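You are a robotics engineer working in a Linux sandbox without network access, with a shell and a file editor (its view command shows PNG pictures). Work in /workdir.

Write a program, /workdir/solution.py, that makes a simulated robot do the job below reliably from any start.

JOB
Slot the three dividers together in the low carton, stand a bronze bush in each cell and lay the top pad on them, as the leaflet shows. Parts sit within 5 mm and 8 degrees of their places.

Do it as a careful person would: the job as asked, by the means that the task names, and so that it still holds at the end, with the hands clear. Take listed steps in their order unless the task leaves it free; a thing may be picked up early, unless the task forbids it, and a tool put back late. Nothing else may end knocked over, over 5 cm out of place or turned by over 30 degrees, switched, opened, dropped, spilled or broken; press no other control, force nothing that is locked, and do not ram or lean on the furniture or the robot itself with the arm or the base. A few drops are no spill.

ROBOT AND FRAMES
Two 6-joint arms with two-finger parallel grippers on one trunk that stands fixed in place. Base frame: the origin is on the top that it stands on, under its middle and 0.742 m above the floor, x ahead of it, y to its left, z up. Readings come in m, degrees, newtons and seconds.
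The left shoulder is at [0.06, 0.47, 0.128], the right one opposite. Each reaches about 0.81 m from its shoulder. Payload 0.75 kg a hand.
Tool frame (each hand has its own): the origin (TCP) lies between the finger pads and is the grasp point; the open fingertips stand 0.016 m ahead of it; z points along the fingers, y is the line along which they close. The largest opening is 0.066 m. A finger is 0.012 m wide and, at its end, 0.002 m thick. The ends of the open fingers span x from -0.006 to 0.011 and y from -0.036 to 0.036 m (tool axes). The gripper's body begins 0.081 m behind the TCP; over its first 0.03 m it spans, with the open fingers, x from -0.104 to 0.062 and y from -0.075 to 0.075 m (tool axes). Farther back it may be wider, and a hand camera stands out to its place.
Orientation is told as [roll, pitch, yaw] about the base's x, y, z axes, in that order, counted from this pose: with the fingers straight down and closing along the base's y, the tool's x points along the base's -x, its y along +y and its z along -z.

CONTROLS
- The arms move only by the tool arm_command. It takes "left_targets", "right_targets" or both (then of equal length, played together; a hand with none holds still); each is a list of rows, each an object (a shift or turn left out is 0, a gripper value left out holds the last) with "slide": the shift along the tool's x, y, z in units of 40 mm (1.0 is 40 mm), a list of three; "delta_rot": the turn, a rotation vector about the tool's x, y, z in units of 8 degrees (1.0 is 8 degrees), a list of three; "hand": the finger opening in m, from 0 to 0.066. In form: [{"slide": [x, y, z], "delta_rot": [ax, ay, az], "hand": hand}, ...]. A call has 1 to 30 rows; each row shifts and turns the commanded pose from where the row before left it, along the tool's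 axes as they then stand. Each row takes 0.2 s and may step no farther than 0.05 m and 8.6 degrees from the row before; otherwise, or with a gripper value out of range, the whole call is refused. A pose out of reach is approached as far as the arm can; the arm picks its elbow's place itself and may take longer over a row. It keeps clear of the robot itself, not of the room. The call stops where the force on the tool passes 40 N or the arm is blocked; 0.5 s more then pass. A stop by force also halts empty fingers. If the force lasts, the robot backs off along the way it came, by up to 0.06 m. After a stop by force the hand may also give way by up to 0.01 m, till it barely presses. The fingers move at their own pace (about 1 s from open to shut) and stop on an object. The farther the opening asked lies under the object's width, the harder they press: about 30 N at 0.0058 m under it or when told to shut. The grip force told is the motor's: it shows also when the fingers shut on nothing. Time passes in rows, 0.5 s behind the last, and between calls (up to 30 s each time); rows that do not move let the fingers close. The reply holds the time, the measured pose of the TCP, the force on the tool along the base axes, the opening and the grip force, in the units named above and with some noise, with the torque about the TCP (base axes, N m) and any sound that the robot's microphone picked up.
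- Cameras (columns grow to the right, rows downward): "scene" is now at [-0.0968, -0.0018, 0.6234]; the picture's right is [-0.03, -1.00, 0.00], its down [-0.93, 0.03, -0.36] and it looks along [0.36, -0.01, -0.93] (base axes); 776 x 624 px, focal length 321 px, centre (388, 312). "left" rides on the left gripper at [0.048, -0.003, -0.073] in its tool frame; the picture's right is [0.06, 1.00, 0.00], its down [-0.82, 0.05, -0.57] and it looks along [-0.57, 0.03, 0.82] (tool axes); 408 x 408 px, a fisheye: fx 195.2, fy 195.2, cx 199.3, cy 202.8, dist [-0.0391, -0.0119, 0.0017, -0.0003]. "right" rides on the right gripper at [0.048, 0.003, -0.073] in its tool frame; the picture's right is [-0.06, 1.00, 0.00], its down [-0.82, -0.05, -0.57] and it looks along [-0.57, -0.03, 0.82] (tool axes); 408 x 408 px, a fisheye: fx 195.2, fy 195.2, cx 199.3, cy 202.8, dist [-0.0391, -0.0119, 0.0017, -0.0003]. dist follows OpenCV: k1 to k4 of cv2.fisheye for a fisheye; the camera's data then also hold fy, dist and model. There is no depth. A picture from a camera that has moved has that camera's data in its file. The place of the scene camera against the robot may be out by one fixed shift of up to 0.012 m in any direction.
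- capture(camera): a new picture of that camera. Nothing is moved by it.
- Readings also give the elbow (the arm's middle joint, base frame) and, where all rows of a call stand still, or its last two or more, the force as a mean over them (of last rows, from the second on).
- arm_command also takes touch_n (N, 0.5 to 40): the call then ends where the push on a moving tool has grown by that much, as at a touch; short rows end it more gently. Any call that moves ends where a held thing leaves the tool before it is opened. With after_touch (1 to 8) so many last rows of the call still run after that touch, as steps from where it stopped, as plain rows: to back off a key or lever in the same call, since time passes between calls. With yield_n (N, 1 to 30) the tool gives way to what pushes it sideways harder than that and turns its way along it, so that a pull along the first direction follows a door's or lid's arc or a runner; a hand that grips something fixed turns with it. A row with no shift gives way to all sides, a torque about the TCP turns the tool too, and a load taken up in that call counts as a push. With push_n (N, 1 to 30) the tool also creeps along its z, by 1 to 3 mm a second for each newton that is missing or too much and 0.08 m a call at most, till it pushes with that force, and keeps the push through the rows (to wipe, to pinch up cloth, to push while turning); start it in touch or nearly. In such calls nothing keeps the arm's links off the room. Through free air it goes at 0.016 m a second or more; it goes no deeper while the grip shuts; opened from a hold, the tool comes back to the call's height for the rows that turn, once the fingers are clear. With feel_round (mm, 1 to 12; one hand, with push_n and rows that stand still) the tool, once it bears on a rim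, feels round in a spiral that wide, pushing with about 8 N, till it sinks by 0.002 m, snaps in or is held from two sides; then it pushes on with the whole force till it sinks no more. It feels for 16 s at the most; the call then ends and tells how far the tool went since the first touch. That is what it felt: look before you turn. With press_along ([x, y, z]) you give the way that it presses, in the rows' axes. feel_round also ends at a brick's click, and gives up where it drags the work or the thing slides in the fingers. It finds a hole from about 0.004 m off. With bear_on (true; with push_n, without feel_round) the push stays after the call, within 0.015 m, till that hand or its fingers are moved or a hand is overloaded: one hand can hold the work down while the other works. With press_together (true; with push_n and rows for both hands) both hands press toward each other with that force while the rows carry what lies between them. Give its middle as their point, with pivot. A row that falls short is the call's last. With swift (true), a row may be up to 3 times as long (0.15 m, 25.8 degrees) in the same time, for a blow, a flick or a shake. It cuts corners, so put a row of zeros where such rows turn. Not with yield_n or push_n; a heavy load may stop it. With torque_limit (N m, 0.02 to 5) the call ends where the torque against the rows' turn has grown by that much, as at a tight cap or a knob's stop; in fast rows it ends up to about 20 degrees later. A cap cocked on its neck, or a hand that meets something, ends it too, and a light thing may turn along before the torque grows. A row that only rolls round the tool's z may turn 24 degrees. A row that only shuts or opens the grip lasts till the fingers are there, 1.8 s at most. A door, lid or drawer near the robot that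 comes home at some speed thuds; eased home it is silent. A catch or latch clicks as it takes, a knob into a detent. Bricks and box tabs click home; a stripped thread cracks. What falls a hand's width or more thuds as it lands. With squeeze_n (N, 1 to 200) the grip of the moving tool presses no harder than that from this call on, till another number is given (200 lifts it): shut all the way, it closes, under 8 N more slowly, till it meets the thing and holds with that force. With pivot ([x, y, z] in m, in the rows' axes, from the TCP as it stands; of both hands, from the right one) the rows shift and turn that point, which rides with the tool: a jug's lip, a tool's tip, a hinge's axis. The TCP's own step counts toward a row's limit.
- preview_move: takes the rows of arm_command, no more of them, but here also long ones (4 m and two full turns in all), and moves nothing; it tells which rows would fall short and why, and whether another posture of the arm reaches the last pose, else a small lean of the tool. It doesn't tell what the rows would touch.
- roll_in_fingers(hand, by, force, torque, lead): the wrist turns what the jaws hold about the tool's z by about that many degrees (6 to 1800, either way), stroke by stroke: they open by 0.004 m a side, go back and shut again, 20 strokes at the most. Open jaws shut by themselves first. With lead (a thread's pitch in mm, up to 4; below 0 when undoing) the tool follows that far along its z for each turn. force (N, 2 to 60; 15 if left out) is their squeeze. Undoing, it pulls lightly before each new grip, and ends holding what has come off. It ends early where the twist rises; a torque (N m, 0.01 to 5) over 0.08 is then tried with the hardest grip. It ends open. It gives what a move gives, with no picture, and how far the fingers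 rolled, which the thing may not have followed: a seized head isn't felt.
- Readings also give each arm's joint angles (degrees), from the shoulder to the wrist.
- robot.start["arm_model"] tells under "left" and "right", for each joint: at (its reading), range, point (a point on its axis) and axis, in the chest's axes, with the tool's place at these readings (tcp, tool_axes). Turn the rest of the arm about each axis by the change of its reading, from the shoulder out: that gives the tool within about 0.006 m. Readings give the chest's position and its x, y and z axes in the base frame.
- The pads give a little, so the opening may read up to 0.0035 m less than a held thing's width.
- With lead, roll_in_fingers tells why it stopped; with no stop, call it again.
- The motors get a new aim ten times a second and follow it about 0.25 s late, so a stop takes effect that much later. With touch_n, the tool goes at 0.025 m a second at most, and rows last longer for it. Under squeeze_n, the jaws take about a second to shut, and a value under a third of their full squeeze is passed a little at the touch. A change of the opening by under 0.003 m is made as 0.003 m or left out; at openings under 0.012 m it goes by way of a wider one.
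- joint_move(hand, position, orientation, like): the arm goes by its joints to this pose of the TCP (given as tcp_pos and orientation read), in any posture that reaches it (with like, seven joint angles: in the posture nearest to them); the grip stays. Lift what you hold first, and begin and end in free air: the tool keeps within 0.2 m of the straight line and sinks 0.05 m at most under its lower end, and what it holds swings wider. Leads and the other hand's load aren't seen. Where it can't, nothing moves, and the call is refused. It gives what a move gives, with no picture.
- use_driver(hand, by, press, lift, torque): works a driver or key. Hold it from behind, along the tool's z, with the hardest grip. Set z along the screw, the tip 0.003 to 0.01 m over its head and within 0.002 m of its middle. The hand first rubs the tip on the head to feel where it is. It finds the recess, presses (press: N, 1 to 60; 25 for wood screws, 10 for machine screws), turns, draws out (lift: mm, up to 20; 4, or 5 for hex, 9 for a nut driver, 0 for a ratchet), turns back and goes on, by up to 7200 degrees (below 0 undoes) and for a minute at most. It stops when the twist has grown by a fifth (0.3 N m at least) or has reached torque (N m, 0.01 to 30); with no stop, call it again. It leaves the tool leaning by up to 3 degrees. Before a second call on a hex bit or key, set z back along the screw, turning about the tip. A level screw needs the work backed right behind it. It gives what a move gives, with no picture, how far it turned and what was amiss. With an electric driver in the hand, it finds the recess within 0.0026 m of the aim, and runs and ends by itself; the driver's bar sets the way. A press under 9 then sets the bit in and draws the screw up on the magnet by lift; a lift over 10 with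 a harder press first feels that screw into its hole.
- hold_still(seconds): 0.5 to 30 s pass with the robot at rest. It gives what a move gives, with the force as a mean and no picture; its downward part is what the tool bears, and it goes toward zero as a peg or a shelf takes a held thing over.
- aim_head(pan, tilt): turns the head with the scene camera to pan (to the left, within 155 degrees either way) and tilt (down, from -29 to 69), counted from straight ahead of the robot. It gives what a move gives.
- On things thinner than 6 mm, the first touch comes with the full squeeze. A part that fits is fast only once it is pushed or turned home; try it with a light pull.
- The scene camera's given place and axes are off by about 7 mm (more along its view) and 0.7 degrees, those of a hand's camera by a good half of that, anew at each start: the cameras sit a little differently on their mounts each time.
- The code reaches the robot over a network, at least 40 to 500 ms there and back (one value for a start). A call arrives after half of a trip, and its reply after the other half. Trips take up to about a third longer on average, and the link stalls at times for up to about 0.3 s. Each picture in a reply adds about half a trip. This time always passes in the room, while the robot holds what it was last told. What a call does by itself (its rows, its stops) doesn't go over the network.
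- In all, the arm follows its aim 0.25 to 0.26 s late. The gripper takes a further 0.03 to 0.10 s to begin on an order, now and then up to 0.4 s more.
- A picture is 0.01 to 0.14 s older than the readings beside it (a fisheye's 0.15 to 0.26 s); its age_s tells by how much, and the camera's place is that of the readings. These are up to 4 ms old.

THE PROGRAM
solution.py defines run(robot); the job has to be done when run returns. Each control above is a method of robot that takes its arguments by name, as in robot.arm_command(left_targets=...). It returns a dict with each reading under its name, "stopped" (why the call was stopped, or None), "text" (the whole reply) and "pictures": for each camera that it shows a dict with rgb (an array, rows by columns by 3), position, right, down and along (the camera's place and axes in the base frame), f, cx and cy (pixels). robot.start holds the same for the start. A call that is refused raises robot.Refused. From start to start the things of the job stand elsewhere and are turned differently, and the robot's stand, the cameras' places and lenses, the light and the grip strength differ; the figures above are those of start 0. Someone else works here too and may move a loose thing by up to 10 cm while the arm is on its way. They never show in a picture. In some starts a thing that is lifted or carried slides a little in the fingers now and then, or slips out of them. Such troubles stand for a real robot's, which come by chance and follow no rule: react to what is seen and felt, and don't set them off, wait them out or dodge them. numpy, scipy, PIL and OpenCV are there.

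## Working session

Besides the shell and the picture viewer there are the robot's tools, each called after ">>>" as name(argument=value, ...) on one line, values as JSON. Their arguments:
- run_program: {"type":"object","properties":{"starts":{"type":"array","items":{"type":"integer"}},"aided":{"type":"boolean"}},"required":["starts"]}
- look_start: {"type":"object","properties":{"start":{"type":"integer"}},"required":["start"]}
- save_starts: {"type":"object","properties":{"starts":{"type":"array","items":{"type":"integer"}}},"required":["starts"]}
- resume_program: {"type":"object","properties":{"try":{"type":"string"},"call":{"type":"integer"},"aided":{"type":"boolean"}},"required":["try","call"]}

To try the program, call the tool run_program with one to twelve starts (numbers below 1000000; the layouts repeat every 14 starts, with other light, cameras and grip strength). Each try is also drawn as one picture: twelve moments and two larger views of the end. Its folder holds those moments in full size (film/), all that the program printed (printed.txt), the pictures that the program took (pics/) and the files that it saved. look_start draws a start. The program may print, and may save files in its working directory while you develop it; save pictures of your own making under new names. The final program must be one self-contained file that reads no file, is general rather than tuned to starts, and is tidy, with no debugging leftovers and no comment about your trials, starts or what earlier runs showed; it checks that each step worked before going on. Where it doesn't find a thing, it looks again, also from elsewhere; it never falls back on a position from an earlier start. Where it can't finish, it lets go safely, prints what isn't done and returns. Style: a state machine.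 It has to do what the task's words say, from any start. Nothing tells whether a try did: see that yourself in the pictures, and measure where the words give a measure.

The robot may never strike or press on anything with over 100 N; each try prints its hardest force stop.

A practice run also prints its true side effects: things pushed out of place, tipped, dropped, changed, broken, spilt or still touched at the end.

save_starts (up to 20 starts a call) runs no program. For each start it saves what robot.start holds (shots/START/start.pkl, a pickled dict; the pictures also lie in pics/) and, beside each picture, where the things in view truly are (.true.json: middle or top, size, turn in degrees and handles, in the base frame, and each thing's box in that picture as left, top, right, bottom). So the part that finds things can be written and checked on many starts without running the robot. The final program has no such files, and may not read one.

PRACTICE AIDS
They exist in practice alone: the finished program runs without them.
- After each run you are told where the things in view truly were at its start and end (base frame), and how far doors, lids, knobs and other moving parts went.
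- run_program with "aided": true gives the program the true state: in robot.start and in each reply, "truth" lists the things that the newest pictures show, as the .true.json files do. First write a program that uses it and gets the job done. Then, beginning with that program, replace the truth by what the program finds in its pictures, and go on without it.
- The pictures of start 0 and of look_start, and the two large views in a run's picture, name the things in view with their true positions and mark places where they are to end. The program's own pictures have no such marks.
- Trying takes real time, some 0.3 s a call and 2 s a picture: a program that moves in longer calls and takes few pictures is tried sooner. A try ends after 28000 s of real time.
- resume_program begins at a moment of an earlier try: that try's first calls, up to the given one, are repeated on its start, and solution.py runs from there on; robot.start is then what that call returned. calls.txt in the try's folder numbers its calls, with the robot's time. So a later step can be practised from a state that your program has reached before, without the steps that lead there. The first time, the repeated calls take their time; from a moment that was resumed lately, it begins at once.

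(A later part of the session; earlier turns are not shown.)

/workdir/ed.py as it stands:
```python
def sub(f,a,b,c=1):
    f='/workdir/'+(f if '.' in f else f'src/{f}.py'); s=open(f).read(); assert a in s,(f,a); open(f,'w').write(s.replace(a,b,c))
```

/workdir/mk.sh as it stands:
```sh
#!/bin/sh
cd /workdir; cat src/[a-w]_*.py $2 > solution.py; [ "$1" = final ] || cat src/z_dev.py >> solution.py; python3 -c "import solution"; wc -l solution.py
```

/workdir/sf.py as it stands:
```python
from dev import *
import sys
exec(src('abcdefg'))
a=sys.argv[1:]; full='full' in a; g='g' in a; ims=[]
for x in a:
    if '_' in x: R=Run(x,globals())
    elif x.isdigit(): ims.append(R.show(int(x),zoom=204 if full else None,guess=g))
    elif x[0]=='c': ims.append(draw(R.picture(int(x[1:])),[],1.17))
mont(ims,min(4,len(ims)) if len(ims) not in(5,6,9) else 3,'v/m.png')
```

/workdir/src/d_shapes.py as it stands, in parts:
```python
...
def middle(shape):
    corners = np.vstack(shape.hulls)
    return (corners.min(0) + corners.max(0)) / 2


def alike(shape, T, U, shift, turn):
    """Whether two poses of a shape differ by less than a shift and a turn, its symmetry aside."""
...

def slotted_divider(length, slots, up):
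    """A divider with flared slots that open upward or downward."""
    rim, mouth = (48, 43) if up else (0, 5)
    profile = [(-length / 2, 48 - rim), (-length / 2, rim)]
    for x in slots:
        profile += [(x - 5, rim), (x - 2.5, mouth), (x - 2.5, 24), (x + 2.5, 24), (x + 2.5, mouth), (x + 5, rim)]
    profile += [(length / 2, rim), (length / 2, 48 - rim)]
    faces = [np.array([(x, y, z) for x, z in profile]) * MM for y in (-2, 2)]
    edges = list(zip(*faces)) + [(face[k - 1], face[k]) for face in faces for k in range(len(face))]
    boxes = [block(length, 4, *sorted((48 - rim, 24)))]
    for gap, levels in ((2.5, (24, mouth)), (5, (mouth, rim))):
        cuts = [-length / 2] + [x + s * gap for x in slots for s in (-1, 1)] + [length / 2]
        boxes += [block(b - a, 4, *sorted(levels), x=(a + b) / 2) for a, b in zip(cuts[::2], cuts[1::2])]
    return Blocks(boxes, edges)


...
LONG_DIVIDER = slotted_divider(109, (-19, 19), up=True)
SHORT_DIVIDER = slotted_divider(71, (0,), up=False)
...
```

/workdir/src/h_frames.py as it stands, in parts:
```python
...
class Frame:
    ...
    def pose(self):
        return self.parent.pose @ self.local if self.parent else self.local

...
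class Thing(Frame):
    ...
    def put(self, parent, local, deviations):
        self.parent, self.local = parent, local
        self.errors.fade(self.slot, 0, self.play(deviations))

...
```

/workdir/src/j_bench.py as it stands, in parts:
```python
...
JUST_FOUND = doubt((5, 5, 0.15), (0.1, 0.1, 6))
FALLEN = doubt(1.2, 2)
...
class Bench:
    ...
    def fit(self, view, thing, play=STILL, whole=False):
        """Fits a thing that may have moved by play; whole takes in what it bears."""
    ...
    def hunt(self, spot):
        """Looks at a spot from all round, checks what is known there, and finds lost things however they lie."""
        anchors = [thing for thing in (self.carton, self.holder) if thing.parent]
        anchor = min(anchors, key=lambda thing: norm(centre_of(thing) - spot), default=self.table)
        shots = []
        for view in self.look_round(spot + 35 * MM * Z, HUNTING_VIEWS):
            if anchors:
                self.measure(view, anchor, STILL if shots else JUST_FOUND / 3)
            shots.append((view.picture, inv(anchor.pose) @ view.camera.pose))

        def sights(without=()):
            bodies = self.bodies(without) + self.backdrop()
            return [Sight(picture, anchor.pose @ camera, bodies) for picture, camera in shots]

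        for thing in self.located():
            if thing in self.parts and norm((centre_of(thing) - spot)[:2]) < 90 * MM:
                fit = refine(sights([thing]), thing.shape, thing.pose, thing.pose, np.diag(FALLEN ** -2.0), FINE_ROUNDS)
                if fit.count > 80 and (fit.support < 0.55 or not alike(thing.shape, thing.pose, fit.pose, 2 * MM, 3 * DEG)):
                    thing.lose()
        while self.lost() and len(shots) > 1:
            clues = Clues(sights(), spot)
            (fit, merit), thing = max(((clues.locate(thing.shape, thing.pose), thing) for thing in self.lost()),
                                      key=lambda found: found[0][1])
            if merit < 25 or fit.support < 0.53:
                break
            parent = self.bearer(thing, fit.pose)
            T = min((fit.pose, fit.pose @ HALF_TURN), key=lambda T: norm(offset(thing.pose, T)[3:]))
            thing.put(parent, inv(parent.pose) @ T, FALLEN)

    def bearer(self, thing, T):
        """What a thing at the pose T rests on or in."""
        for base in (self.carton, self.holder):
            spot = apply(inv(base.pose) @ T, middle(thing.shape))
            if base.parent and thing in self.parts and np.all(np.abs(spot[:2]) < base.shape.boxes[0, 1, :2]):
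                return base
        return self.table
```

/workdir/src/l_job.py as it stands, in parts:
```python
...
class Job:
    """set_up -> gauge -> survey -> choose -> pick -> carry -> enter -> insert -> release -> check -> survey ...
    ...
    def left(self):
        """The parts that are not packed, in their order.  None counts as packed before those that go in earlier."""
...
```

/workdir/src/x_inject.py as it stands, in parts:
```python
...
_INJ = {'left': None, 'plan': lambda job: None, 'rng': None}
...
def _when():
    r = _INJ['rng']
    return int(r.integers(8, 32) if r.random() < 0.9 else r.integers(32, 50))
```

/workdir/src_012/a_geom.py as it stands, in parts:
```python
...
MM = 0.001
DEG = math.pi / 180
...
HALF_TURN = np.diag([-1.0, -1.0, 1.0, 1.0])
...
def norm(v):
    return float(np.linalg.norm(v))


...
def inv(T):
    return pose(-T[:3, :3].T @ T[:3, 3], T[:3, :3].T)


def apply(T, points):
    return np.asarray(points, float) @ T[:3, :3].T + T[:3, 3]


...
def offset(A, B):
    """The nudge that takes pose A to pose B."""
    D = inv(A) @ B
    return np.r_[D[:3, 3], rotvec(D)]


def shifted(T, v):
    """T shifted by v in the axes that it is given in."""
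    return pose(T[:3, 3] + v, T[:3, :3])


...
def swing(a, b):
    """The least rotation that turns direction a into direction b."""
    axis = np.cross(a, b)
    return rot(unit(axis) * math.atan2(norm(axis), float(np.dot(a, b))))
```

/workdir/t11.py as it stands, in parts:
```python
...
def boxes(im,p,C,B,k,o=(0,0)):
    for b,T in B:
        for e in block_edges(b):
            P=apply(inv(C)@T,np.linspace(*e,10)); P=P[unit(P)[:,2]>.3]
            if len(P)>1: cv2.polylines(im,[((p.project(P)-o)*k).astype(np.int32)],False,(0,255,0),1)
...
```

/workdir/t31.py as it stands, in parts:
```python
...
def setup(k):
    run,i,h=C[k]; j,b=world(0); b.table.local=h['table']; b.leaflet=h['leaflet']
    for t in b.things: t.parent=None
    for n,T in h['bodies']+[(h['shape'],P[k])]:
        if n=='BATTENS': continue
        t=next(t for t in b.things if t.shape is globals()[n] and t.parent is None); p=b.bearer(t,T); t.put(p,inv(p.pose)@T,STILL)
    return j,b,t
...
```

```bash
cd /workdir && cat src/g_locate.py; cat src/x_drops.py | head -30
```

```text
# --------------------------------------------------------------------------
# Finding a thing that may lie any way up, from several sights
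# --------------------------------------------------------------------------

VOXEL = 2 * MM
VOXELS = np.array([110, 110, 64])
DIRECTIONS = np.array([rot(Z * 2.4 * k) @ (math.sqrt(1 - z * z), 0, z) for k, z in enumerate(np.linspace(0, 1, 64))])
NEAREST_DIRECTION = np.abs((np.moveaxis(np.indices((17, 17, 17)), 0, -1) - 8) @ DIRECTIONS.T).argmax(-1)


def strange_edges(sight):
    """For each pixel, the distance to the nearest edge that no known body accounts for, and its normal."""
    picture = sight.picture
    shade = cv2.GaussianBlur(np.log(picture.rgb + 40), (0, 0), 0.8)
    dx, dy = (cv2.Sobel(shade, cv2.CV_32F, *order) * 125 for order in ((1, 0), (0, 1)))
    edges = cv2.Canny(dx.astype(np.int16), dy.astype(np.int16), 18, 32, L2gradient=True) > 0
    edges &= grown(warmth(picture.rgb) > 0.08, 2) > 0
    channel = np.hypot(dx, dy).argmax(-1)[..., None]
    normals = unit(np.dstack([np.take_along_axis(d, channel, -1) for d in (dx, dy)]))
    spread = np.array(list(itertools.product(np.arange(-2, 2.1, 0.7), np.arange(-3.5, 3.6, 0.7))))
    for shape, T in sight.bodies:
        known = Outline(sight, shape, inv(sight.to_camera) @ T)
        for uv, normal in zip(known.uv, known.normals):
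            near = picture.cells(uv + spread @ [normal, (normal[1], -normal[0])])
            edges[near] &= np.abs(normals[near] @ normal) < 0.9
    distance, (rows, columns) = ndimage.distance_transform_edt(~edges, return_indices=True)
    return distance, normals[rows, columns]


def axes_along(directions, chance):
    """Rotation matrices with these directions as their x axes, rolled at random."""
    across = unit(np.cross(directions, chance.normal(size=directions.shape)))
    return np.stack([directions, across, np.cross(directions, across)], -1)


class Clues:
    """For each voxel round a spot and each direction, how much the sights speak for a strange edge there."""

    def __init__(self, sights, spot):
        self.sights, self.corner = sights, spot - VOXEL * VOXELS * (0.5, 0.5, 0) - VOXEL * Z
        voxels = np.argwhere(np.pad(np.ones(VOXELS - 2, bool), 1))
        for sight in sights:
            picture = sight.picture
            covered = grown((warmth(picture.rgb) > -0.08) | (picture.usable == 0), 4)
            uv = picture.project(apply(sight.to_camera, self.corner + VOXEL * voxels))
            voxels = voxels[covered[picture.cells(uv)] > 0]
        voxels = np.r_[voxels, [VOXELS // 2]]
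        self.points = self.corner + VOXEL * voxels
        votes, voters = np.zeros((len(voxels), len(DIRECTIONS)), np.float32), np.zeros((len(voxels), 1), np.float32)
        for sight in sights:
            voters[self._vote(sight, votes)] += 1
        self.merit = np.r_[votes ** 2 / (voters + 2), np.full((1, len(DIRECTIONS)), -1.5, np.float32)]
        self.index = np.full(VOXELS, -1)
        self.index[tuple(voxels.T)] = np.arange(len(voxels))

    def _vote(self, sight, votes):
        """Adds the votes of a sight, and tells which voxels it shows."""
        picture, P = sight.picture, apply(sight.to_camera, self.points)
        uv = picture.project(P)
        pixels, which = np.unique(np.rint(uv / 2) @ (2, 2j), return_inverse=True)
        depth = cast(sight.bodies, picture.rays(np.c_[pixels.real, pixels.imag]))[0][which]
        shown = picture.shows(uv) & (np.linalg.norm(P, axis=1) < depth + VOXEL)
        distance, normals = (image[picture.cells(uv)] for image in strange_edges(sight))
        near = shown & (distance < 4)
        rays, directions = picture.rays(uv[near]), sight.to_camera[:3, :3] @ DIRECTIONS.T
        askew = unit(picture.rays(uv[near] + normals[near]) - rays) @ directions
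        votes[near] += (np.exp(-0.5 * ((distance[near, None] / 1.6) ** 2 + (askew / 0.2) ** 2))
                        * (1 - (rays @ directions) ** 8))
        return shown

    def rate(self, points, tangents, places, turns):
        """How well an outline fits at each of many places, turned by as many matrices."""
        voxels = np.rint((points @ turns.swapaxes(1, 2) + (places - self.corner)[:, None]) / VOXEL).astype(int)
        directions = NEAREST_DIRECTION[tuple(np.rint(8 * tangents @ turns.swapaxes(1, 2) + 8).astype(int).T)]
        return self.merit[self.index[tuple(np.clip(voxels, 0, VOXELS - 1).T)], directions].mean(0)

    def guesses(self, shape, count, axes):
        """Distinct poses, turned about these axes, that fit best: edges are laid on clues at random and shaken."""
        chance, draws = np.random.default_rng(0), 60000
        points, tangents = (each[::len(each) // 70] for each in shape.outline(Z))
        points = points - middle(shape)
        odds = self.merit[:-1].max(1).astype(float) ** 3 + 1e-9
        clues, edges = chance.choice(len(odds), draws, p=odds / odds.sum()), chance.integers(len(points), size=draws)
        along = DIRECTIONS[self.merit[clues].argmax(1)] * chance.choice((-1, 1), (draws, 1))
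        turns = axes_along(along, chance) @ axes_along(tangents[edges], chance).swapaxes(1, 2)
        turns = Rotation.from_rotvec(Rotation.from_matrix(turns).as_rotvec() * axes).as_matrix()
        places = self.points[clues] - (turns @ points[edges, :, None])[..., 0]
        merits = self.rate(points, tangents, places, turns)
        for kept, reach in ((1500, 1.0), (400, 0.8), (400, 0.5), (150, 0.4), (150, 0.25)):
            best = np.argsort(-merits)[:kept]
            places, turns, merits = places[best], turns[best], merits[best]
            for _ in range(30):
                moved = places + chance.normal(0, 3 * MM * reach, (kept, 3))
                spun = Rotation.from_rotvec(chance.normal(0, 7 * DEG * reach, (kept, 3)) * axes).as_matrix() @ turns
                rated = self.rate(points, tangents, moved, spun)
                better = rated > merits
                places[better], turns[better], merits[better] = moved[better], spun[better], rated[better]
        chosen = []
        for k in np.argsort(-merits):
            T = pose(places[k], turns[k]) @ pose(-middle(shape))
            if len(chosen) < count and not any(alike(shape, T, U, 6 * MM, 12 * DEG) for U in chosen):
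                chosen.append(T)
        return chosen

    def is_known(self, shape, T):
        """Whether a shape at the pose T would all but coincide with a part that is known."""
        sight = self.sights[0]
        points = np.pad(apply(sight.to_camera @ T, shape.outline(Z)[0]), ((0, 0), (0, 1)))
        return any(np.mean(box_gaps(points, body.boxes, U[None]) < 2 * MM) > 0.6
                   for body, U in sight.bodies if body in PACKING_ORDER)

    def locate(self, shape, former):
        """The best fit of a shape, which may still have its former pose, and the fit's merit."""
        prior = weights_for(10 * MM, 20 * DEG)

        def merit(fit):
            return 0 if self.is_known(shape, fit.pose) else (fit.support - 0.42 + 0.02 * fit.pose[2, 2]) * fit.count

        def best_of(poses, rounds):
            return max((refine(self.sights, shape, T, T, prior, rounds) for T in poses), key=merit)

        T = best_of([former] + self.guesses(shape, 6, X + Y + Z) + self.guesses(shape, 3, Z), ROUGH_ROUNDS[1:]).pose
        upended = T @ pose(middle(shape), rot(X * math.pi)) @ pose(-middle(shape))
        fit = best_of([T, upended], ROUGH_ROUNDS[1:] + FINE_ROUNDS)
        return fit, merit(fit)


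def _plan(job):
    mode = _INJ.setdefault('mode', _INJ['rng'].choice([0, 0, 0, 1, 1, 2]))
    return _when() if job.thing.shape in ([LONG_DIVIDER, SHORT_DIVIDER], [SHORT_DIVIDER], [BUSH, PAD])[mode] else None
_INJ['plan'] = _plan
_H = []
def _recover(self, _r=Job.recover):
    import pickle
    bench, thing = self.bench, self.thing; last = thing.pose
    nxt = _r(self)
    if thing.parent is not None: return nxt
    bench.park(); views = [(bench.look(), bench.scene_camera.pose, len(_LOG))]; truth = list(_S['truth'])
    spot = np.r_[last[:2, 3], 0.035]
    for arm in bench.arms:
        for v in bench.look_round(arm, spot, HUNTING_VIEWS):
            views.append((v, v.camera.pose, len(_LOG))); truth += _S['truth']
    truth = list({(t['name'], tuple(t['centre'])): t for t in truth if thing.name in t['name']}.values())
    _H.append(dict(name=thing.name, shape=_NAMES[id(thing.shape)], last=last, table=bench.table.pose, truth=truth, leaflet=bench.leaflet, bodies=[(_NAMES[id(s)], T) for s, T in bench.bodies()],
                   views=[(cv2.imencode('.png', v.picture.usable)[1], T, c) for v, T, c in views]))
    pickle.dump(_H, open('hunts.pkl', 'wb'))
    print('   DROPPED', thing.name, (last[:3, 3] / MM).round(), [(t['centre'], t['tilt']) for t in truth])
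    thing.local = self.free_seat(thing); self.packed.append(thing); bench.things.remove(thing)
    return None if _INJ['mode'] < 2 and len(self.packed) == 3 else self.survey
Job.recover = _recover
```

```bash
cd /workdir && python3 - <<'EOF'
from ed import sub
sub('j_bench','''            parent = self.bearer(thing, fit.pose)
            T = min((fit.pose, fit.pose @ HALF_TURN), key=lambda T: norm(offset(thing.pose, T)[3:]))
            thing.put(parent, inv(parent.pose) @ T, FALLEN)

    def bearer(self, thing, T):
        """What a thing at the pose T rests on or in."""
        for base in (self.carton, self.holder):
            spot = apply(inv(base.pose) @ T, middle(thing.shape))
            if base.parent and thing in self.parts and np.all(np.abs(spot[:2]) < base.shape.boxes[0, 1, :2]):
                return base
        return self.table''','''            self.note(thing, min((fit.pose, fit.pose @ HALF_TURN), key=lambda T: norm(offset(thing.pose, T)[3:])))

    def note(self, thing, T):
        """Notes that a thing was found at the pose T: in the carton, on the holder or on the table."""
        for base in (self.carton, self.holder):
            spot = apply(inv(base.pose) @ T, middle(thing.shape))
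            if base.parent and thing in self.parts and np.all(np.abs(spot[:2]) < base.shape.boxes[0, 1, :2]):
                thing.put(base, inv(base.pose) @ T, FALLEN)
                return
        thing.put(self.table, inv(self.table.pose) @ T, FALLEN)
        flat = laid_flat(thing.shape, thing.local)
        if alike(thing.shape, thing.local, flat, 3 * MM, 6 * DEG):
            thing.put(self.table, flat, JUST_FOUND / 3)''')
sub('d_shapes','''def slotted_divider(''','''def laid_flat(shape, T):
    """The pose nearest to T in which a shape rests with one of its sides on the level zero."""
    up, centre = max(np.r_[T[:3, :3].T, -T[:3, :3].T], key=lambda axis: axis[2]), apply(T, middle(shape))
    T = pose(centre, swing(up, Z)) @ shifted(T, -centre)
    return shifted(T, -Z * apply(T, np.vstack(shape.hulls))[:, 2].min())


def slotted_divider(''')
EOF
sed -i 's/p=b.bearer(t,T); t.put(p,inv(p.pose)@T,STILL)/b.note(t,T)/' t31.py; python3 t31.py 7 29 21 43
cat > src/x_drops.py <<'EOF'


def _plan(job):
    n = _INJ.setdefault('n', {})
    if job.thing.shape in _SHAPES and not n.get(job.thing) and _INJ['rng'].random() < _P:
        n[job.thing] = 1
        return _when()
_INJ['plan'] = _plan
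_SHAPES, _P, _STOP = (LONG_DIVIDER, SHORT_DIVIDER), 0.8, 7
def _choose(self, _c=Job.choose):
    return self.finish if len(self.left()) <= _STOP else _c(self)
Job.choose = _choose
EOF
./mk.sh dev "src/x_inject.py src/x_drops.py"
```

```text
7 short 16 21.1 right [27 0 24] p[ 0. 1. -0.] c[0. 0. 1.] o60 -> 122 2.1 [-18 0 42] p[ 0. 0. -1.] c[0. 1. 0.] o20 meet 1.8 1.3s
29 short 36 21.3 right [27 0 24] p[ 0. -1. -0.] c[ 0. 0. -1.] o60 -> 122 2.0 [-18 0 42] p[ 0. 0. -1.] c[0. 1. 0.] o20 meet 2.1 1.5s
21 short 11 21.1 right [27 0 24] p[ 0. 1. -0.] c[0. 0. 1.] o60 -> 122 2.1 [-18 0 42] p[ 0. 0. -1.] c[0. 1. 0.] o20 meet 1.8 1.3s
43 short 19 21.1 right [27 0 24] p[ 0. -1. -0.] c[ 0. 0. -1.] o60 -> 122 2.1 [-18 0 42] p[ 0. 0. -1.] c[0. 1. 0.] o20 meet 2.1 1.3s
2347 solution.py
```

>>> run_program(starts=[129,130,131,132,134,135], aided=true)

```text
start 129: the program ran to its end; ended at 4831 s after 3106 calls; force stops 0; side effects: cell carton tipped; picture: runs/015_start129/film.png
truly, at the start (base frame, m): long divider middle [0.253, -0.225, 0.029], turned 78.0 degrees; short divider middle [0.213, -0.217, 0.029], turned 78.0 degrees; short divider middle [0.174, -0.208, 0.029], turned 78.0 degrees; bronze bush middle [0.045, 0.089, 0.008], turned 154.0 degrees; bronze bush middle [0.326, 0.109, 0.008], turned -152.0 degrees; bronze bush middle [0.101, 0.194, 0.008], turned 155.0 degrees; bronze bush middle [0.207, -0.101, 0.008], turned 44.0 degrees; bronze bush middle [0.132, 0.271, 0.008], turned 105.0 degrees; bronze bush middle [0.241, 0.008, 0.008], turned -172.0 degrees; top pad middle [0.248, 0.25, 0.006], turned -19.0 degrees; low carton middle [0.14, 0.057, 0.025], turned 87.0 degrees; divider holder middle [0.213, -0.217, 0.005], turned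 78.0 degrees
truly, at the end (base frame, m): long divider middle [0.147, 0.054, 0.042], turned 125.0 degrees; short divider middle [0.321, 0.03, -0.005], turned 139.0 degrees; short divider middle [0.144, -0.209, 0.007], turned 78.0 degrees; bronze bush middle [0.045, 0.089, 0.008], turned 154.0 degrees; bronze bush middle [0.326, 0.109, 0.008], turned -152.0 degrees; bronze bush middle [0.101, 0.194, 0.008], turned 155.0 degrees; bronze bush middle [0.207, -0.101, 0.008], turned 44.0 degrees; bronze bush middle [0.132, 0.271, 0.008], turned 105.0 degrees; bronze bush middle [0.241, 0.008, 0.008], turned -172.0 degrees; top pad middle [0.248, 0.25, 0.006], turned -19.0 degrees; divider holder middle [0.213, -0.217, 0.005], turned 78.0 degrees; low carton middle [0.148, 0.091, 0.047], turned 41.0 degrees
Setback: injected slip.
Setback: injected slip.
Setback: injected slip.
Setback: the short divider caught on an edge.
Setback: the short divider caught on an edge.
...11
Setback: the short divider caught on an edge.
Not done, still to be packed: short divider, short divider, bush, bush, bush, bush, bush, bush, top pad.
cpu 274

start 130: the program ran to its end; ended at 923 s after 488 calls; force stops 0; side effects: none; picture: runs/015_start130/film.png
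truly, at the start (base frame, m): long divider middle [0.283, -0.237, 0.035], turned 107.0 degrees; short divider middle [0.245, -0.249, 0.035], turned 107.0 degrees; short divider middle [0.206, -0.261, 0.035], turned 107.0 degrees; bronze bush middle [0.312, -0.104, 0.014], turned -87.0 degrees; bronze bush middle [0.259, 0.095, 0.014], turned 81.0 degrees; bronze bush middle [0.21, 0.321, 0.014], turned 18.0 degrees; bronze bush middle [0.299, -0.008, 0.014], turned 168.0 degrees; bronze bush middle [0.109, 0.164, 0.014], turned -26.0 degrees; bronze bush middle [0.201, 0.404, 0.014], turned -175.0 degrees; top pad middle [0.007, 0.158, 0.012], turned -110.0 degrees; divider holder middle [0.245, -0.249, 0.011], turned 107.0 degrees; low carton middle [0.171, -0.028, 0.031], turned 92.0 degrees
truly, at the end (base frame, m): long divider middle [0.17, -0.029, 0.029], turned 91.0 degrees; short divider middle [0.15, 0.193, 0.001], turned -91.0 degrees; short divider middle [0.17, -0.048, 0.029], turned -178.0 degrees; bronze bush middle [0.312, -0.104, 0.014], turned -87.0 degrees; bronze bush middle [0.259, 0.095, 0.014], turned 81.0 degrees; bronze bush middle [0.21, 0.321, 0.014], turned 18.0 degrees; bronze bush middle [0.299, -0.008, 0.014], turned 168.0 degrees; bronze bush middle [0.088, 0.17, 0.014], turned -172.0 degrees; bronze bush middle [0.201, 0.404, 0.014], turned -175.0 degrees; top pad middle [0.007, 0.158, 0.012], turned -110.0 degrees; divider holder middle [0.118, 0.089, 0.02], turned -171.0 degrees
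Setback: injected slip.
Setback: injected slip.
Setback: injected slip.
Setback: the short divider caught on an edge.
Setback: the divider holder is no longer where it was.
...20
Setback: the left arm cannot reach there.
Not done, still to be packed: short divider, bush, bush, bush, bush, bush, bush, top pad.
cpu 100

start 131: the program ran to its end; ended at 5293 s after 2955 calls; force stops 0; side effects: none; picture: runs/015_start131/film.png
truly, at the start (base frame, m): long divider middle [0.097, -0.238, 0.027], turned 117.0 degrees; short divider middle [0.061, -0.256, 0.027], turned 117.0 degrees; short divider middle [0.025, -0.274, 0.027], turned 117.0 degrees; bronze bush middle [0.253, 0.135, 0.006], turned -84.0 degrees; bronze bush middle [0.203, 0.339, 0.006], turned 62.0 degrees; bronze bush middle [-0.019, 0.298, 0.006], turned 159.0 degrees; bronze bush middle [0.13, 0.259, 0.006], turned -61.0 degrees; bronze bush middle [0.257, -0.072, 0.006], turned -91.0 degrees; bronze bush middle [0.216, 0.05, 0.006], turned 41.0 degrees; top pad middle [0.103, 0.13, 0.004], turned -160.0 degrees; low carton middle [0.124, -0.011, 0.023], turned 86.0 degrees; divider holder middle [0.061, -0.256, 0.003], turned 117.0 degrees
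truly, at the end (base frame, m): long divider middle [0.125, -0.011, 0.021], turned 86.0 degrees; short divider middle [0.124, -0.03, 0.021], turned -4.0 degrees; short divider middle [0.325, 0.03, -0.007], turned 39.0 degrees; bronze bush middle [0.253, 0.135, 0.006], turned -84.0 degrees; bronze bush middle [0.203, 0.339, 0.006], turned 62.0 degrees; bronze bush middle [-0.019, 0.298, 0.006], turned 159.0 degrees; bronze bush middle [0.13, 0.259, 0.006], turned -61.0 degrees; bronze bush middle [0.257, -0.072, 0.006], turned -91.0 degrees; bronze bush middle [0.216, 0.05, 0.006], turned 41.0 degrees; top pad middle [0.103, 0.13, 0.004], turned -160.0 degrees; divider holder middle [0.061, -0.257, 0.003], turned 116.0 degrees
Setback: injected slip.
Setback: injected slip.
Not done, still to be packed: short divider, short divider, bush, bush, bush, bush, bush, bush, top pad.
cpu 226

start 132: the program ran to its end; ended at 428 s after 255 calls; force stops 0; side effects: none; picture: runs/015_start132/film.png
truly, at the start (base frame, m): long divider middle [0.212, -0.182, 0.032], turned 104.0 degrees; short divider middle [0.173, -0.192, 0.032], turned 104.0 degrees; short divider middle [0.135, -0.201, 0.032], turned 104.0 degrees; bronze bush middle [0.279, 0.078, 0.011], turned 23.0 degrees; bronze bush middle [0.191, 0.279, 0.011], turned -178.0 degrees; bronze bush middle [0.205, 0.386, 0.011], turned -43.0 degrees; bronze bush middle [0.235, 0.19, 0.011], turned 146.0 degrees; bronze bush middle [0.071, 0.086, 0.011], turned 170.0 degrees; bronze bush middle [0.261, -0.008, 0.011], turned 101.0 degrees; top pad middle [0.004, 0.14, 0.009], turned 106.0 degrees; divider holder middle [0.173, -0.192, 0.008], turned 104.0 degrees; low carton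 middle [0.128, -0.017, 0.028], turned 91.0 degrees
truly, at the end (base frame, m): long divider middle [0.127, -0.017, 0.026], turned -89.0 degrees; short divider middle [0.173, -0.192, 0.032], turned 104.0 degrees; short divider middle [0.127, -0.036, 0.026], turned -179.0 degrees; bronze bush middle [0.279, 0.078, 0.011], turned 23.0 degrees; bronze bush middle [0.191, 0.279, 0.011], turned -178.0 degrees; bronze bush middle [0.205, 0.386, 0.011], turned -43.0 degrees; bronze bush middle [0.235, 0.19, 0.011], turned 146.0 degrees; bronze bush middle [0.071, 0.086, 0.011], turned 170.0 degrees; bronze bush middle [0.261, -0.008, 0.011], turned 101.0 degrees; top pad middle [0.004, 0.14, 0.009], turned 106.0 degrees; divider holder middle [0.173, -0.192, 0.008], turned 104.0 degrees
Setback: injected slip.
Setback: the short divider cannot be taken as it lies.
Setback: the short divider cannot be taken as it lies.
Setback: the short divider cannot be taken as it lies.
Setback: the short divider cannot be taken as it lies.
...17
Setback: the short divider cannot be taken as it lies.
Not done, still to be packed: short divider, bush, bush, bush, bush, bush, bush, top pad.
cpu 78

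start 134: the program ran to its end; ended at 767 s after 403 calls; force stops 0; side effects: none; picture: runs/015_start134/film.png
truly, at the start (base frame, m): long divider middle [0.211, -0.321, 0.031], turned 55.0 degrees; short divider middle [0.178, -0.298, 0.031], turned 55.0 degrees; short divider middle [0.145, -0.275, 0.031], turned 55.0 degrees; bronze bush middle [-0.094, 0.332, 0.01], turned -131.0 degrees; bronze bush middle [0.229, 0.368, 0.01], turned 167.0 degrees; bronze bush middle [0.125, 0.303, 0.01], turned -103.0 degrees; bronze bush middle [0.187, 0.186, 0.01], turned 164.0 degrees; bronze bush middle [0.105, 0.197, 0.01], turned -144.0 degrees; bronze bush middle [0.161, 0.101, 0.01], turned 176.0 degrees; top pad middle [-0.1, 0.243, 0.008], turned -8.0 degrees; low carton middle [0.126, -0.016, 0.027], turned 91.0 degrees; divider holder middle [0.178, -0.298, 0.007], turned 55.0 degrees
truly, at the end (base frame, m): long divider middle [0.127, -0.018, 0.025], turned 91.0 degrees; short divider middle [0.127, 0.001, 0.025], turned 1.0 degrees; short divider middle [0.128, -0.036, 0.025], turned 1.0 degrees; bronze bush middle [-0.094, 0.332, 0.01], turned -131.0 degrees; bronze bush middle [0.229, 0.368, 0.01], turned 167.0 degrees; bronze bush middle [0.125, 0.303, 0.01], turned -103.0 degrees; bronze bush middle [0.187, 0.186, 0.01], turned 164.0 degrees; bronze bush middle [0.105, 0.197, 0.01], turned -144.0 degrees; bronze bush middle [0.161, 0.101, 0.01], turned 176.0 degrees; top pad middle [-0.1, 0.243, 0.008], turned -8.0 degrees; divider holder middle [0.178, -0.298, 0.007], turned 55.0 degrees
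Setback: injected slip.
Setback: injected slip.
Setback: injected slip.
Done: the dividers, the bushes and the top pad are in the carton.
cpu 61

start 135: the program ran to its end; ended at 656 s after 369 calls; force stops 0; side effects: none; picture: runs/015_start135/film.png
truly, at the start (base frame, m): long divider middle [0.103, -0.276, 0.029], turned 93.0 degrees; short divider middle [0.063, -0.278, 0.029], turned 93.0 degrees; short divider middle [0.024, -0.28, 0.029], turned 93.0 degrees; bronze bush middle [0.066, -0.123, 0.008], turned 143.0 degrees; bronze bush middle [0.148, -0.165, 0.008], turned -16.0 degrees; bronze bush middle [0.15, 0.351, 0.008], turned -168.0 degrees; bronze bush middle [0.231, 0.248, 0.008], turned 101.0 degrees; bronze bush middle [-0.099, 0.164, 0.008], turned -65.0 degrees; bronze bush middle [0.139, 0.242, 0.008], turned -160.0 degrees; top pad middle [0.085, 0.15, 0.006], turned -3.0 degrees; low carton middle [0.126, 0.009, 0.025], turned 90.0 degrees; divider holder middle [0.063, -0.278, 0.005], turned 93.0 degrees
truly, at the end (base frame, m): long divider middle [0.126, 0.008, 0.023], turned -89.0 degrees; short divider middle [0.063, -0.284, 0.029], turned 93.0 degrees; short divider middle [0.127, -0.011, 0.023], turned -180.0 degrees; bronze bush middle [0.066, -0.123, 0.008], turned 143.0 degrees; bronze bush middle [0.148, -0.165, 0.008], turned -16.0 degrees; bronze bush middle [0.15, 0.351, 0.008], turned -168.0 degrees; bronze bush middle [0.231, 0.248, 0.008], turned 101.0 degrees; bronze bush middle [-0.099, 0.164, 0.008], turned -65.0 degrees; bronze bush middle [0.139, 0.242, 0.008], turned -160.0 degrees; top pad middle [0.085, 0.15, 0.006], turned -3.0 degrees; divider holder middle [0.063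, -0.278, 0.005], turned 93.0 degrees
Setback: injected slip.
Setback: injected slip.
Setback: the short divider is nowhere to be found.
Setback: the short divider is nowhere to be found.
Not done, still to be packed: short divider, bush, bush, bush, bush, bush, bush, top pad.
cpu 73
```

```bash
cd /workdir && cat > lg.sh <<'EOF'
#!/bin/sh
# lg.sh RUN from-line count : compact log
grep -n -v -E '^   f[0-9]+ .* ok .*chi[0-9] |settle [0-4] True|NOTE [0-9]+ preview' runs/$1/dev.txt | awk -F: -v a=${2:-1} '$1>=a' | head -${3:-70} | cut -c1-${4:-150}
EOF
chmod +x lg.sh; ./lg.sh 015_start129 30 75
```

```text
38:   grip 0.0029 33.0
39:[134s c73] carry right long divider [ 251. -226.   81.] [ 54.  -5. 116.  -4.  68. -24.] 0.0029
41:   INJECT drop of long divider
42:   grip 0.0 25.5
43:Setback: injected slip.
44:[142s c77] recover
45:[148s c81] survey
46:   LOST ['long divider']
47:[156s c85] hunt
48:   spot [138.  57.  -6.] ['long divider']
55:   locate LONG_DIVIDER views 6 s0.77 n486 merit 178 [152.  53.  51.] tilt 34
56:[206s c108] choose
57:   hold usual [-0.  0. 41.] points [-0.3  0.  -0.9] closes [0. 1. 0.] opening 0.022 from carton
58:[219s c110] pick left long divider [155.  40.  31.] [-77.   5. 102.  -4.  58.   1.] 0.0654
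67:   grip 0.0029 33.1
68:[234s c122] carry left long divider [154.  41. 106.] [-77.   4. 102.  -4.  58.   1.] 0.0029
70:[245s c127] enter left long divider [138.  56.  76.] [-79.  28.  72.  -3.  97.  -4.] 0.0029
72:   f42 right long divider@left NO s0.69 n64 chi1 -0.4 0.1 -1.3 -0.0 -0.5 0.0
76:   lower 76..65 -0.0 -0.5 0.9 | -0.4 -0.9 0.7 | -0.3 -0.1 -0.1
78:   f47 right long divider@left NO s0.67 n60 chi1 0.3 -0.2 0.3 -0.0 -0.1 0.0
83:   lower 62..53 -0.3 -0.4 0.3 | -0.7 0.1 0.5
84:[254s c137] insert
90:   lower 51..-1 0.0 -0.1 1.2 | 0.3 -0.9 -0.0 | 0.2 -0.3 0.3 | 0.6 0.4 0.1 | 0.5 -0.3 -0.0 | -0.1 0.0 -0.2 | -0.2 -0.2 -0.4 | -0.1 -0.3 0.4 | -0.3 0
95:[270s c154] release
96:[279s c159] check
101:   BELIEF long (0.8 0.2 6.5 y-0 t0)
102:   TRUE long (1 0 30 y0 t0)
103:[279s c161] survey
104:[296s c167] choose
105:   hold usual [-18.   0.  42.] points [ 0.  0. -1.] closes [0. 1. 0.] opening 0.02 from divider holder
106:[302s c169] pick right short divider [ 174. -209.    6.] [ 68. -12. 124.  -4.  67. -10.] 0.0657
115:   grip 0.0029 32.9
116:   INJECT drop of short divider
117:   grip 0.0 26.3
118:Setback: injected slip.
119:[320s c181] recover
120:[324s c184] survey
121:   LOST ['short divider']
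122:[331s c188] hunt
123:   spot [ 129. -206.   -6.] ['short divider']
129:   locate SHORT_DIVIDER views 5 s0.70 n301 merit 81 [ 144. -211.    7.] tilt 120
130:[378s c208] choose
131:   hold usual [-18.   0.  42.] points [ 0.  0. -1.] closes [0. 1. 0.] opening 0.02 from divider holder
132:[387s c210] pick right short divider [ 214. -218.    6.] [ 60. -10. 122.  -4.  67. -18.] 0.0657
141:   grip 0.0029 33.0
142:[402s c221] carry right short divider [ 213. -218.   80.] [ 60. -10. 121.  -3.  68. -18.] 0.0029
144:   INJECT drop of short divider
145:   grip 0.0 25.4
146:Setback: injected slip.
147:[409s c225] recover
148:[415s c229] survey
149:   LOST ['short divider']
150:[423s c233] hunt
151:   spot [137.  38.  -6.] ['short divider']
158:   locate SHORT_DIVIDER views 6 s0.75 n246 merit 86 [138.  46.  26.] tilt 22
159:[473s c256] choose
160:   hold MAKESHIFT [-18.   0.  41.] points [ 0.  0. -1.] closes [0. 1. 0.] opening 0.011 from carton
161:[490s c259] pick left short divider [138.  55.   4.] [-81.  39.  54.   4. 104. 104.] 0.0659
170:   grip 0.0059 33.2
171:[504s c270] carry left short divider [137.  52.  77.] [-81.  32.  65.   3. 100. 104.] 0.0029
173:[513s c275] enter left short divider [137.  38.  76.] [-79.  17.  87.   0.  73.  79.] 0.0029
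174:   f94 right carton@table NO s0.20 n95 chi2 -0.8 1.1 0.5 0.1 0.1 0.1
175:   f95 right short divider@left NO s0.59 n49 chi0 -0.5 -0.1 0.4 -0.0 0.3 0.0
177:   f97 left carton@table NO s0.39 n147 chi22 0.7 2.3 0.4 0.0 -0.2 0.4
179:   lower 76..65 0.2 -0.8 2.5 | 0.6 -2.3 5.1 | 0.8 -0.7 4.6 | 1.2 -0.8 4.1
180:Setback: the short divider caught on an edge.
181:[520s c281] recover
182:[530s c285] carry left short divider [139.  39.  80.] [-79.  16.  88.   0.  74.  79.] 0.0029
184:[538s c290] enter left short divider [137.  39.  74.] [-79.  16.  88.  -0.  73.  79.] 0.0029
185:   f100 right carton@table NO s0.21 n94 chi4 1.0 1.3 1.5 0.3 -0.2 -0.0
186:   f101 right short divider@left NO s0.58 n49 chi0 0.0 -0.0 0.4 -0.0 -0.6 0.0
188:   f103 left carton@table NO s0.44 n149 chi12 0.0 1.9 0.1 0.0 -0.0 0.2
190:   lower 76..65 -0.3 0.4 0.4 | 0.7 -0.6 3.5 | 1.3 -1.0 3.0 | 1.9 -2.3 6.0 | 2.2 -1.9 5.7 | 2.6 -1.5 5.1
191:Setback: the short divider caught on an edge.
192:[546s c298] recover
```

```bash
cd /workdir && for d in runs/0*; do f=$d/dev.txt; [ -f $f ] || f=$d/printed.txt; n=$(grep -c ' grip 0.0[0-9][1-9]' $f); s=$(grep -n 'left the tool' $f | head -1 | cut -d: -f1); if [ -n "$s" ]; then echo "$d grips $n slips $(grep -c 'NOTE.*left the tool' $f) first at grip $(head -$s $f | grep -c ' grip 0.0[0-9][1-9]') $(head -$s $f | grep '^\[' | tail -1 | cut -c1-50)"; else [ $n -gt 0 ] && echo -n "$(basename $d):$n "; fi; done; ./lg.sh 015_start130 30 200 | grep -v -E 'lower|grip 0.0 |INJECT|survey|recover|\] (insert|release|check|hunt|choose)' | head -80
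```

```text
006_start4:8 007_start0:7 007_start1:2 007_start4:8 007_start5:7 009_start14:11 runs/009_start15 grips 1 slips 1 first at grip 1 [108s c58] pick right long divider [ 238. -102.   
runs/009_start19 grips 1 slips 1 first at grip 1 [156s c91] insert
runs/009_start2 grips 3 slips 1 first at grip 2 [207s c136] carry right short divider [ 179. -193.
009_start3:1 009_start6:10 011_start100:3 011_start101:2 011_start102:3 011_start103:3 011_start104:2 011_start105:4 011_start106:2 011_start107:3 011_start108:1 011_start109:3 011_start110:8 011_start111:3 012_start112:3 012_start113:3 012_start114:3 012_start115:3 012_start116:3 012_start117:3 012_start118:3 012_start119:3 012_start120:3 012_start121:3 012_start122:3 012_start123:10 013_start110:10 013_start124:8 013_start125:12 013_start126:11 013_start127:10 013_start128:10 015_start129:119 015_start130:9 015_start131:127 015_start132:3 015_start134:7 015_start135:4 38:   grip 0.0028 28.1
39:[139s c73] carry right long divider [ 286. -239.   87.] [ 48.  -3. 112.  -4.  71. -58.] 0.0028
41:[152s c79] enter right long divider [175. -31.  82.] [ 77.  22.  79.  -4.  80. -33.] 0.0028
49:Setback: injected slip.
52:   LOST ['long divider']
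54:   spot [175. -29.   0.] ['long divider']
63:   locate LONG_DIVIDER views 8 s0.83 n471 merit 201 [176. -32.  31.] tilt 0
65:   hold usual [ 0.  0. 41.] points [ 0.  0. -1.] closes [0. 1. 0.] opening 0.022 from carton
66:[257s c126] pick right long divider [176. -31.   7.] [ 77.  22.  80.  -4.  78. -34.] 0.0661
75:   grip 0.0028 27.6
76:[272s c137] carry right long divider [174. -32.  81.] [ 77.  22.  80.  -3.  80. -34.] 0.0028
78:[283s c143] enter right long divider [175. -29.  82.] [ 77.  22.  79.  -3.  80. -34.] 0.0028
107:   BELIEF long (0.1 0.5 6.3 y-0 t0)
108:   TRUE long (0 1 30 y0 t0)
111:   hold usual [-18.   0.  42.] points [ 0.  0. -1.] closes [0. 1. 0.] opening 0.02 from divider holder
112:[345s c186] pick right short divider [ 249. -251.   12.] [ 50. -11. 122.  -4.  70. -56.] 0.0661
121:   grip 0.0028 28.0
122:[361s c197] carry right short divider [ 248. -251.   87.] [ 49. -11. 121.  -4.  71. -57.] 0.0028
126:Setback: injected slip.
129:   LOST ['short divider']
131:   spot [ 242. -191.    0.] ['short divider']
137:   locate SHORT_DIVIDER views 5 s0.63 n306 merit 68 [ 229. -250.   36.] tilt 58
138:   locate SHORT_DIVIDER views 5 s0.63 n306 merit 68 [ 229. -250.   36.] tilt 58
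139:   locate SHORT_DIVIDER views 5 s0.72 n175 merit 55 [ 209. -263.   36.] tilt 5
141:   hold MAKESHIFT [-18.  -0.  41.] points [ 0.  -0.3 -1. ] closes [ 0.   1.  -0.3] opening 0.017 from divider holder
142:[444s c230] pick right short divider [ 210. -262.   13.] [ 76. -31. 143. -27.  59. -20.] 0.0658
151:   grip 0.0059 27.7
152:[460s c241] carry right short divider [ 220. -260.   88.] [ 69. -29. 140. -25.  57. -27.] 0.0028
153:   f85 right short divider@right NO s0.67 n40 chi3 -1.3 -0.1 -0.4 0.4 0.7 -0.5
156:   grip 0.0032 27.7
157:Setback: injected slip.
159:[472s c247] carry right short divider [173. -47.  84.] [  74.   21.   81.   -0.   80. -134.] 0.0032
160:   f87 right short divider@right NO s0.39 n40 chi3 -0.3 0.3 -0.3 -0.1 1.5 0.1
161:   f88 right short divider@right ok s0.55 n40 chi11 0.3 1.0 4.5 0.1 -14.3 1.1
162:[472s c248] hand_over
163:   f89 right short divider@right NO s0.53 n43 chi2 -1.8 -0.0 2.1 0.2 1.3 0.0
165:   hold MAKESHIFT [29.  0. 10.] points [-1.  0. -0.] closes [0. 1. 0.] opening 0.02 from right
166:[488s c253] pick left short divider [186.  31. 146.] [ -46.   -1.  106.  -50.   69. -129.] 0.0661
167:   f91 left short divider@right NO s0.63 n16 chi1 0.1 -1.1 0.0 -0.1 0.0 -0.0
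169:   f93 left short divider@right NO s0.40 n23 chi0 0.3 0.0 0.4 -0.1 -0.4 0.0
170:   f94 left short divider@right NO s0.42 n23 chi0 0.2 0.0 -0.6 -0.1 0.1 0.0
173:   f96 left short divider@right NO s0.51 n30 chi1 0.6 -0.1 1.0 -0.5 1.9 0.1
176:   grip 0.0032 28.3
177:[511s c267] carry left short divider [189.  32. 151.] [ -54.    6.  105.  -51.   60. -130.] 0.0032
178:   f98 left short divider@left NO s0.52 n28 chi1 -1.0 0.1 0.2 -0.1 0.9 0.0
180:[511s c268] hand_over
181:   f100 left short divider@left NO s0.52 n31 chi2 8.9 0.0 -4.5 0.0 -7.2 -0.0
183:   hold usual [-18.   0.  42.] points [ 0.  0. -1.] closes [0. 1. 0.] opening 0.02 from left
184:[523s c274] pick right short divider [286. -17. 146.] [ 32.   6. 109.  60.  68. -68.] 0.0661
185:   f102 right short divider@left NO s0.61 n21 chi1 -1.7 -0.6 2.8 -0.1 4.8 0.2
187:   f104 right short divider@left NO s0.43 n27 chi0 0.1 -0.1 0.2 -0.2 0.3 -0.2
190:   f106 right short divider@left ok s0.73 n50 chi12 -2.2 -0.4 -1.5 0.2 13.3 0.2
192:   grip 0.0028 28.5
193:[550s c288] carry right short divider [287. -30. 145.] [ 47.  24.  73.  32.  88. -39.] 0.0028
194:   f107 right short divider@right NO s0.69 n34 chi4 1.7 0.2 -1.0 -0.2 0.3 -0.2
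196:[564s c294] enter right short divider [177. -48.  83.] [78. 15. 89. -4. 75. 51.] 0.0028
197:   f109 left carton@table NO s0.45 n110 chi2 0.5 1.4 -0.0 0.2 -0.0 -0.3
198:   f110 left short divider@right NO s0.61 n49 chi8 1.3 -0.4 -6.5 -0.1 1.4 0.1
200:   f112 right carton@table NO s0.52 n117 chi6 1.5 0.9 -0.0 0.1 -0.2 -0.1
203:   f114 left carton@table NO s0.45 n107 chi5 -0.0 1.9 0.5 0.3 0.1 -0.3
204:   f115 left short divider@right NO s0.68 n48 chi0 0.2 -0.1 -0.4 -0.0 -0.1 0.0
206:   f117 right carton@table NO s0.53 n115 chi9 2.1 0.4 0.0 0.0 -0.2 -0.2
207:   f118 right short divider@right NO s0.64 n32 chi1 -0.0 -0.1 0.3 0.0 -0.1 -0.1
212:   f120 left carton@table NO s0.44 n100 chi5 -0.1 1.7 0.4 0.3 0.1 -0.3
213:   f121 left short divider@right NO s0.52 n54 chi9 3.4 -0.3 3.2 -0.0 -3.9 -0.0
215:   f123 right carton@table NO s0.44 n129 chi3 0.7 1.0 -0.2 0.0 -0.1 -0.1
217:   settle 5 True [-0.7  0.2  0.6] 0.2
219:Setback: the short divider caught on an edge.
221:[612s c329] carry right short divider [177. -49.  75.] [77. 17. 87. -1. 77. 76.] 0.0028
222:   f125 right short divider@right NO s0.46 n33 chi5 4.5 -0.2 3.8 0.0 -4.8 -0.0
224:[612s c330] hand_over
226:   hold MAKESHIFT [29.  0. 10.] points [-1.  0. -0.] closes [0. 1. 0.] opening 0.02 from right
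227:[627s c335] pick left short divider [193.  44. 158.] [ -45.    0.  101.  -47.   75. -132.] 0.0658
229:   f129 left short divider@right NO s0.65 n26 chi1 -0.1 0.1 -0.6 -0.1 0.5 0.0
232:   f131 left short divider@right NO s0.55 n35 chi1 2.0 0.1 -0.5 -0.2 -0.8 0.1
235:   grip 0.0028 27.9
236:[651s c350] carry left short divider [196.  47. 164.] [ -53.    8.   97.  -43.   71. -136.] 0.0028
238:[651s c351] hand_over
240:   hold usual [-18.   0.  42.] points [ 0.  0. -1.] closes [0. 1. 0.] opening 0.02 from left
241:[661s c357] pick right short divider [283. -19. 142.] [ 35.   9.  99.  51.  73. -58.] 0.0661grep: runs/002_start1/printed.txt: No such file or directory
grep: runs/002_start1/printed.txt: No such file or directory
bash: [: -gt: unary operator expected
```

```bash
cd /workdir && python3 sf.py 015_start130 85 88 89 92 96 98 106 109 110 112 120 121 c4; ./lg.sh 015_start130 241 200 | grep -v -E 'lower|grip 0.0 |INJECT|survey|recover|\] (insert|release|check|hunt|choose)' | head -40
```

```text
241:[661s c357] pick right short divider [283. -19. 142.] [ 35.   9.  99.  51.  73. -58.] 0.0661
247:   grip 0.0028 28.0
248:[685s c371] carry right short divider [283. -18. 140.] [ 43.  13. 102.  57.  62. -61.] 0.0028
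249:   f138 right short divider@right NO s0.70 n38 chi3 -1.1 -0.2 -2.3 -0.0 0.3 -0.4
251:[700s c377] enter right short divider [175. -49.  81.] [  75.   20.   83.   -3.   78. -132.] 0.0028
253:   f141 left short divider@right NO s0.58 n40 chi2 0.5 0.1 -1.2 -0.0 -2.4 0.1
255:   f143 right carton@table ok s0.79 n165 chi11 -1.6 1.8 -0.1 0.3 0.1 0.3
259:   f146 left short divider@right NO s0.62 n40 chi1 -0.1 0.1 -0.6 0.0 0.2 0.1
273:   f155 left short divider@right NO s0.61 n12 chi0 0.2 0.0 0.1 0.0 -0.2 0.0
285:   BELIEF long (0.4 -0.0 6.4 y-1 t1) short(-19.0 0.9 6.2 y0 t0)
286:   TRUE long (0 0 30 y-1 t1) short(-19 1 30 y0 t0)
288:   LOST ['divider holder', 'short divider', 'bush']
298:   hold MAKESHIFT [-28.  -0.  38.] points [ 0.7  0.6 -0.3] closes [-0.5  0.8  0.2] opening 0.024 from divider holder
299:[773s c427] pick left short divider [118.  89.  23.] [-56.  31.  82. -44.  89.  72.] 0.0661
300:   f167 left divider holder@table NO s0.49 n282 chi7 10.5 -3.7 -0.6 0.2 0.0 -3.4
301:Setback: the divider holder is no longer where it was.
304:   LOST ['divider holder', 'short divider']
307:   hold usual [18.  0. 42.] points [ 0.  0. -1.] closes [0. 1. 0.] opening 0.02 from divider holder
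308:[798s c437] pick left short divider [130.  91.  23.] [ -68.  -23.  166. -150.   24.   71.] 0.0661
309:   f169 left divider holder@table NO s0.43 n325 chi11 -5.2 1.3 2.3 0.5 0.0 -0.4
310:Setback: the divider holder is no longer where it was.
313:   LOST ['divider holder', 'short divider']
315:   spot [123. 106.  -0.] ['divider holder']
322:   locate HOLDER views 6 s0.80 n1937 merit 782 [121.  87.  22.] tilt 9
324:   hold usual [18.  0. 42.] points [ 0.  0. -1.] closes [0. 1. 0.] opening 0.02 from divider holder
325:[890s c472] pick left short divider [128.  88.  33.] [ -66.  -13.  172. -161.   48.   84.] 0.0661
328:Setback: the left arm cannot reach there.
330:Setback: the left arm cannot reach there.
332:Setback: the left arm cannot reach there.
334:Setback: the left arm cannot reach there.
336:Setback: the left arm cannot reach there.
338:Setback: the left arm cannot reach there.
340:Setback: the left arm cannot reach there.
342:Setback: the left arm cannot reach there.
344:Setback: the left arm cannot reach there.
346:Setback: the left arm cannot reach there.
348:Setback: the left arm cannot reach there.
350:Setback: the left arm cannot reach there.
351:[913s c485] give_up
352:Not done, still to be packed: short divider, bush, bush, bush, bush, bush, bush, top pad.Traceback (most recent call last):
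  File "/workdir/sf.py", line 8, in <module>
    elif x[0]=='c': ims.append(draw(R.picture(int(x[1:])),[],1.17))
                                    ~~~~~~~~~^^^^^^^^^^^^
  File "/workdir/dev.py", line 50, in picture
    n,kw,r=s.L[call-1]; c=kw['camera']; d=dict(r['pictures'][c]); fs=sorted(glob.glob(f'{s.dir}/pics/*.png'),key=lambda f:int(f.split('/')[-1].split('_')[0]))
                          ~~^^^^^^^^^^
KeyError: 'camera'
```

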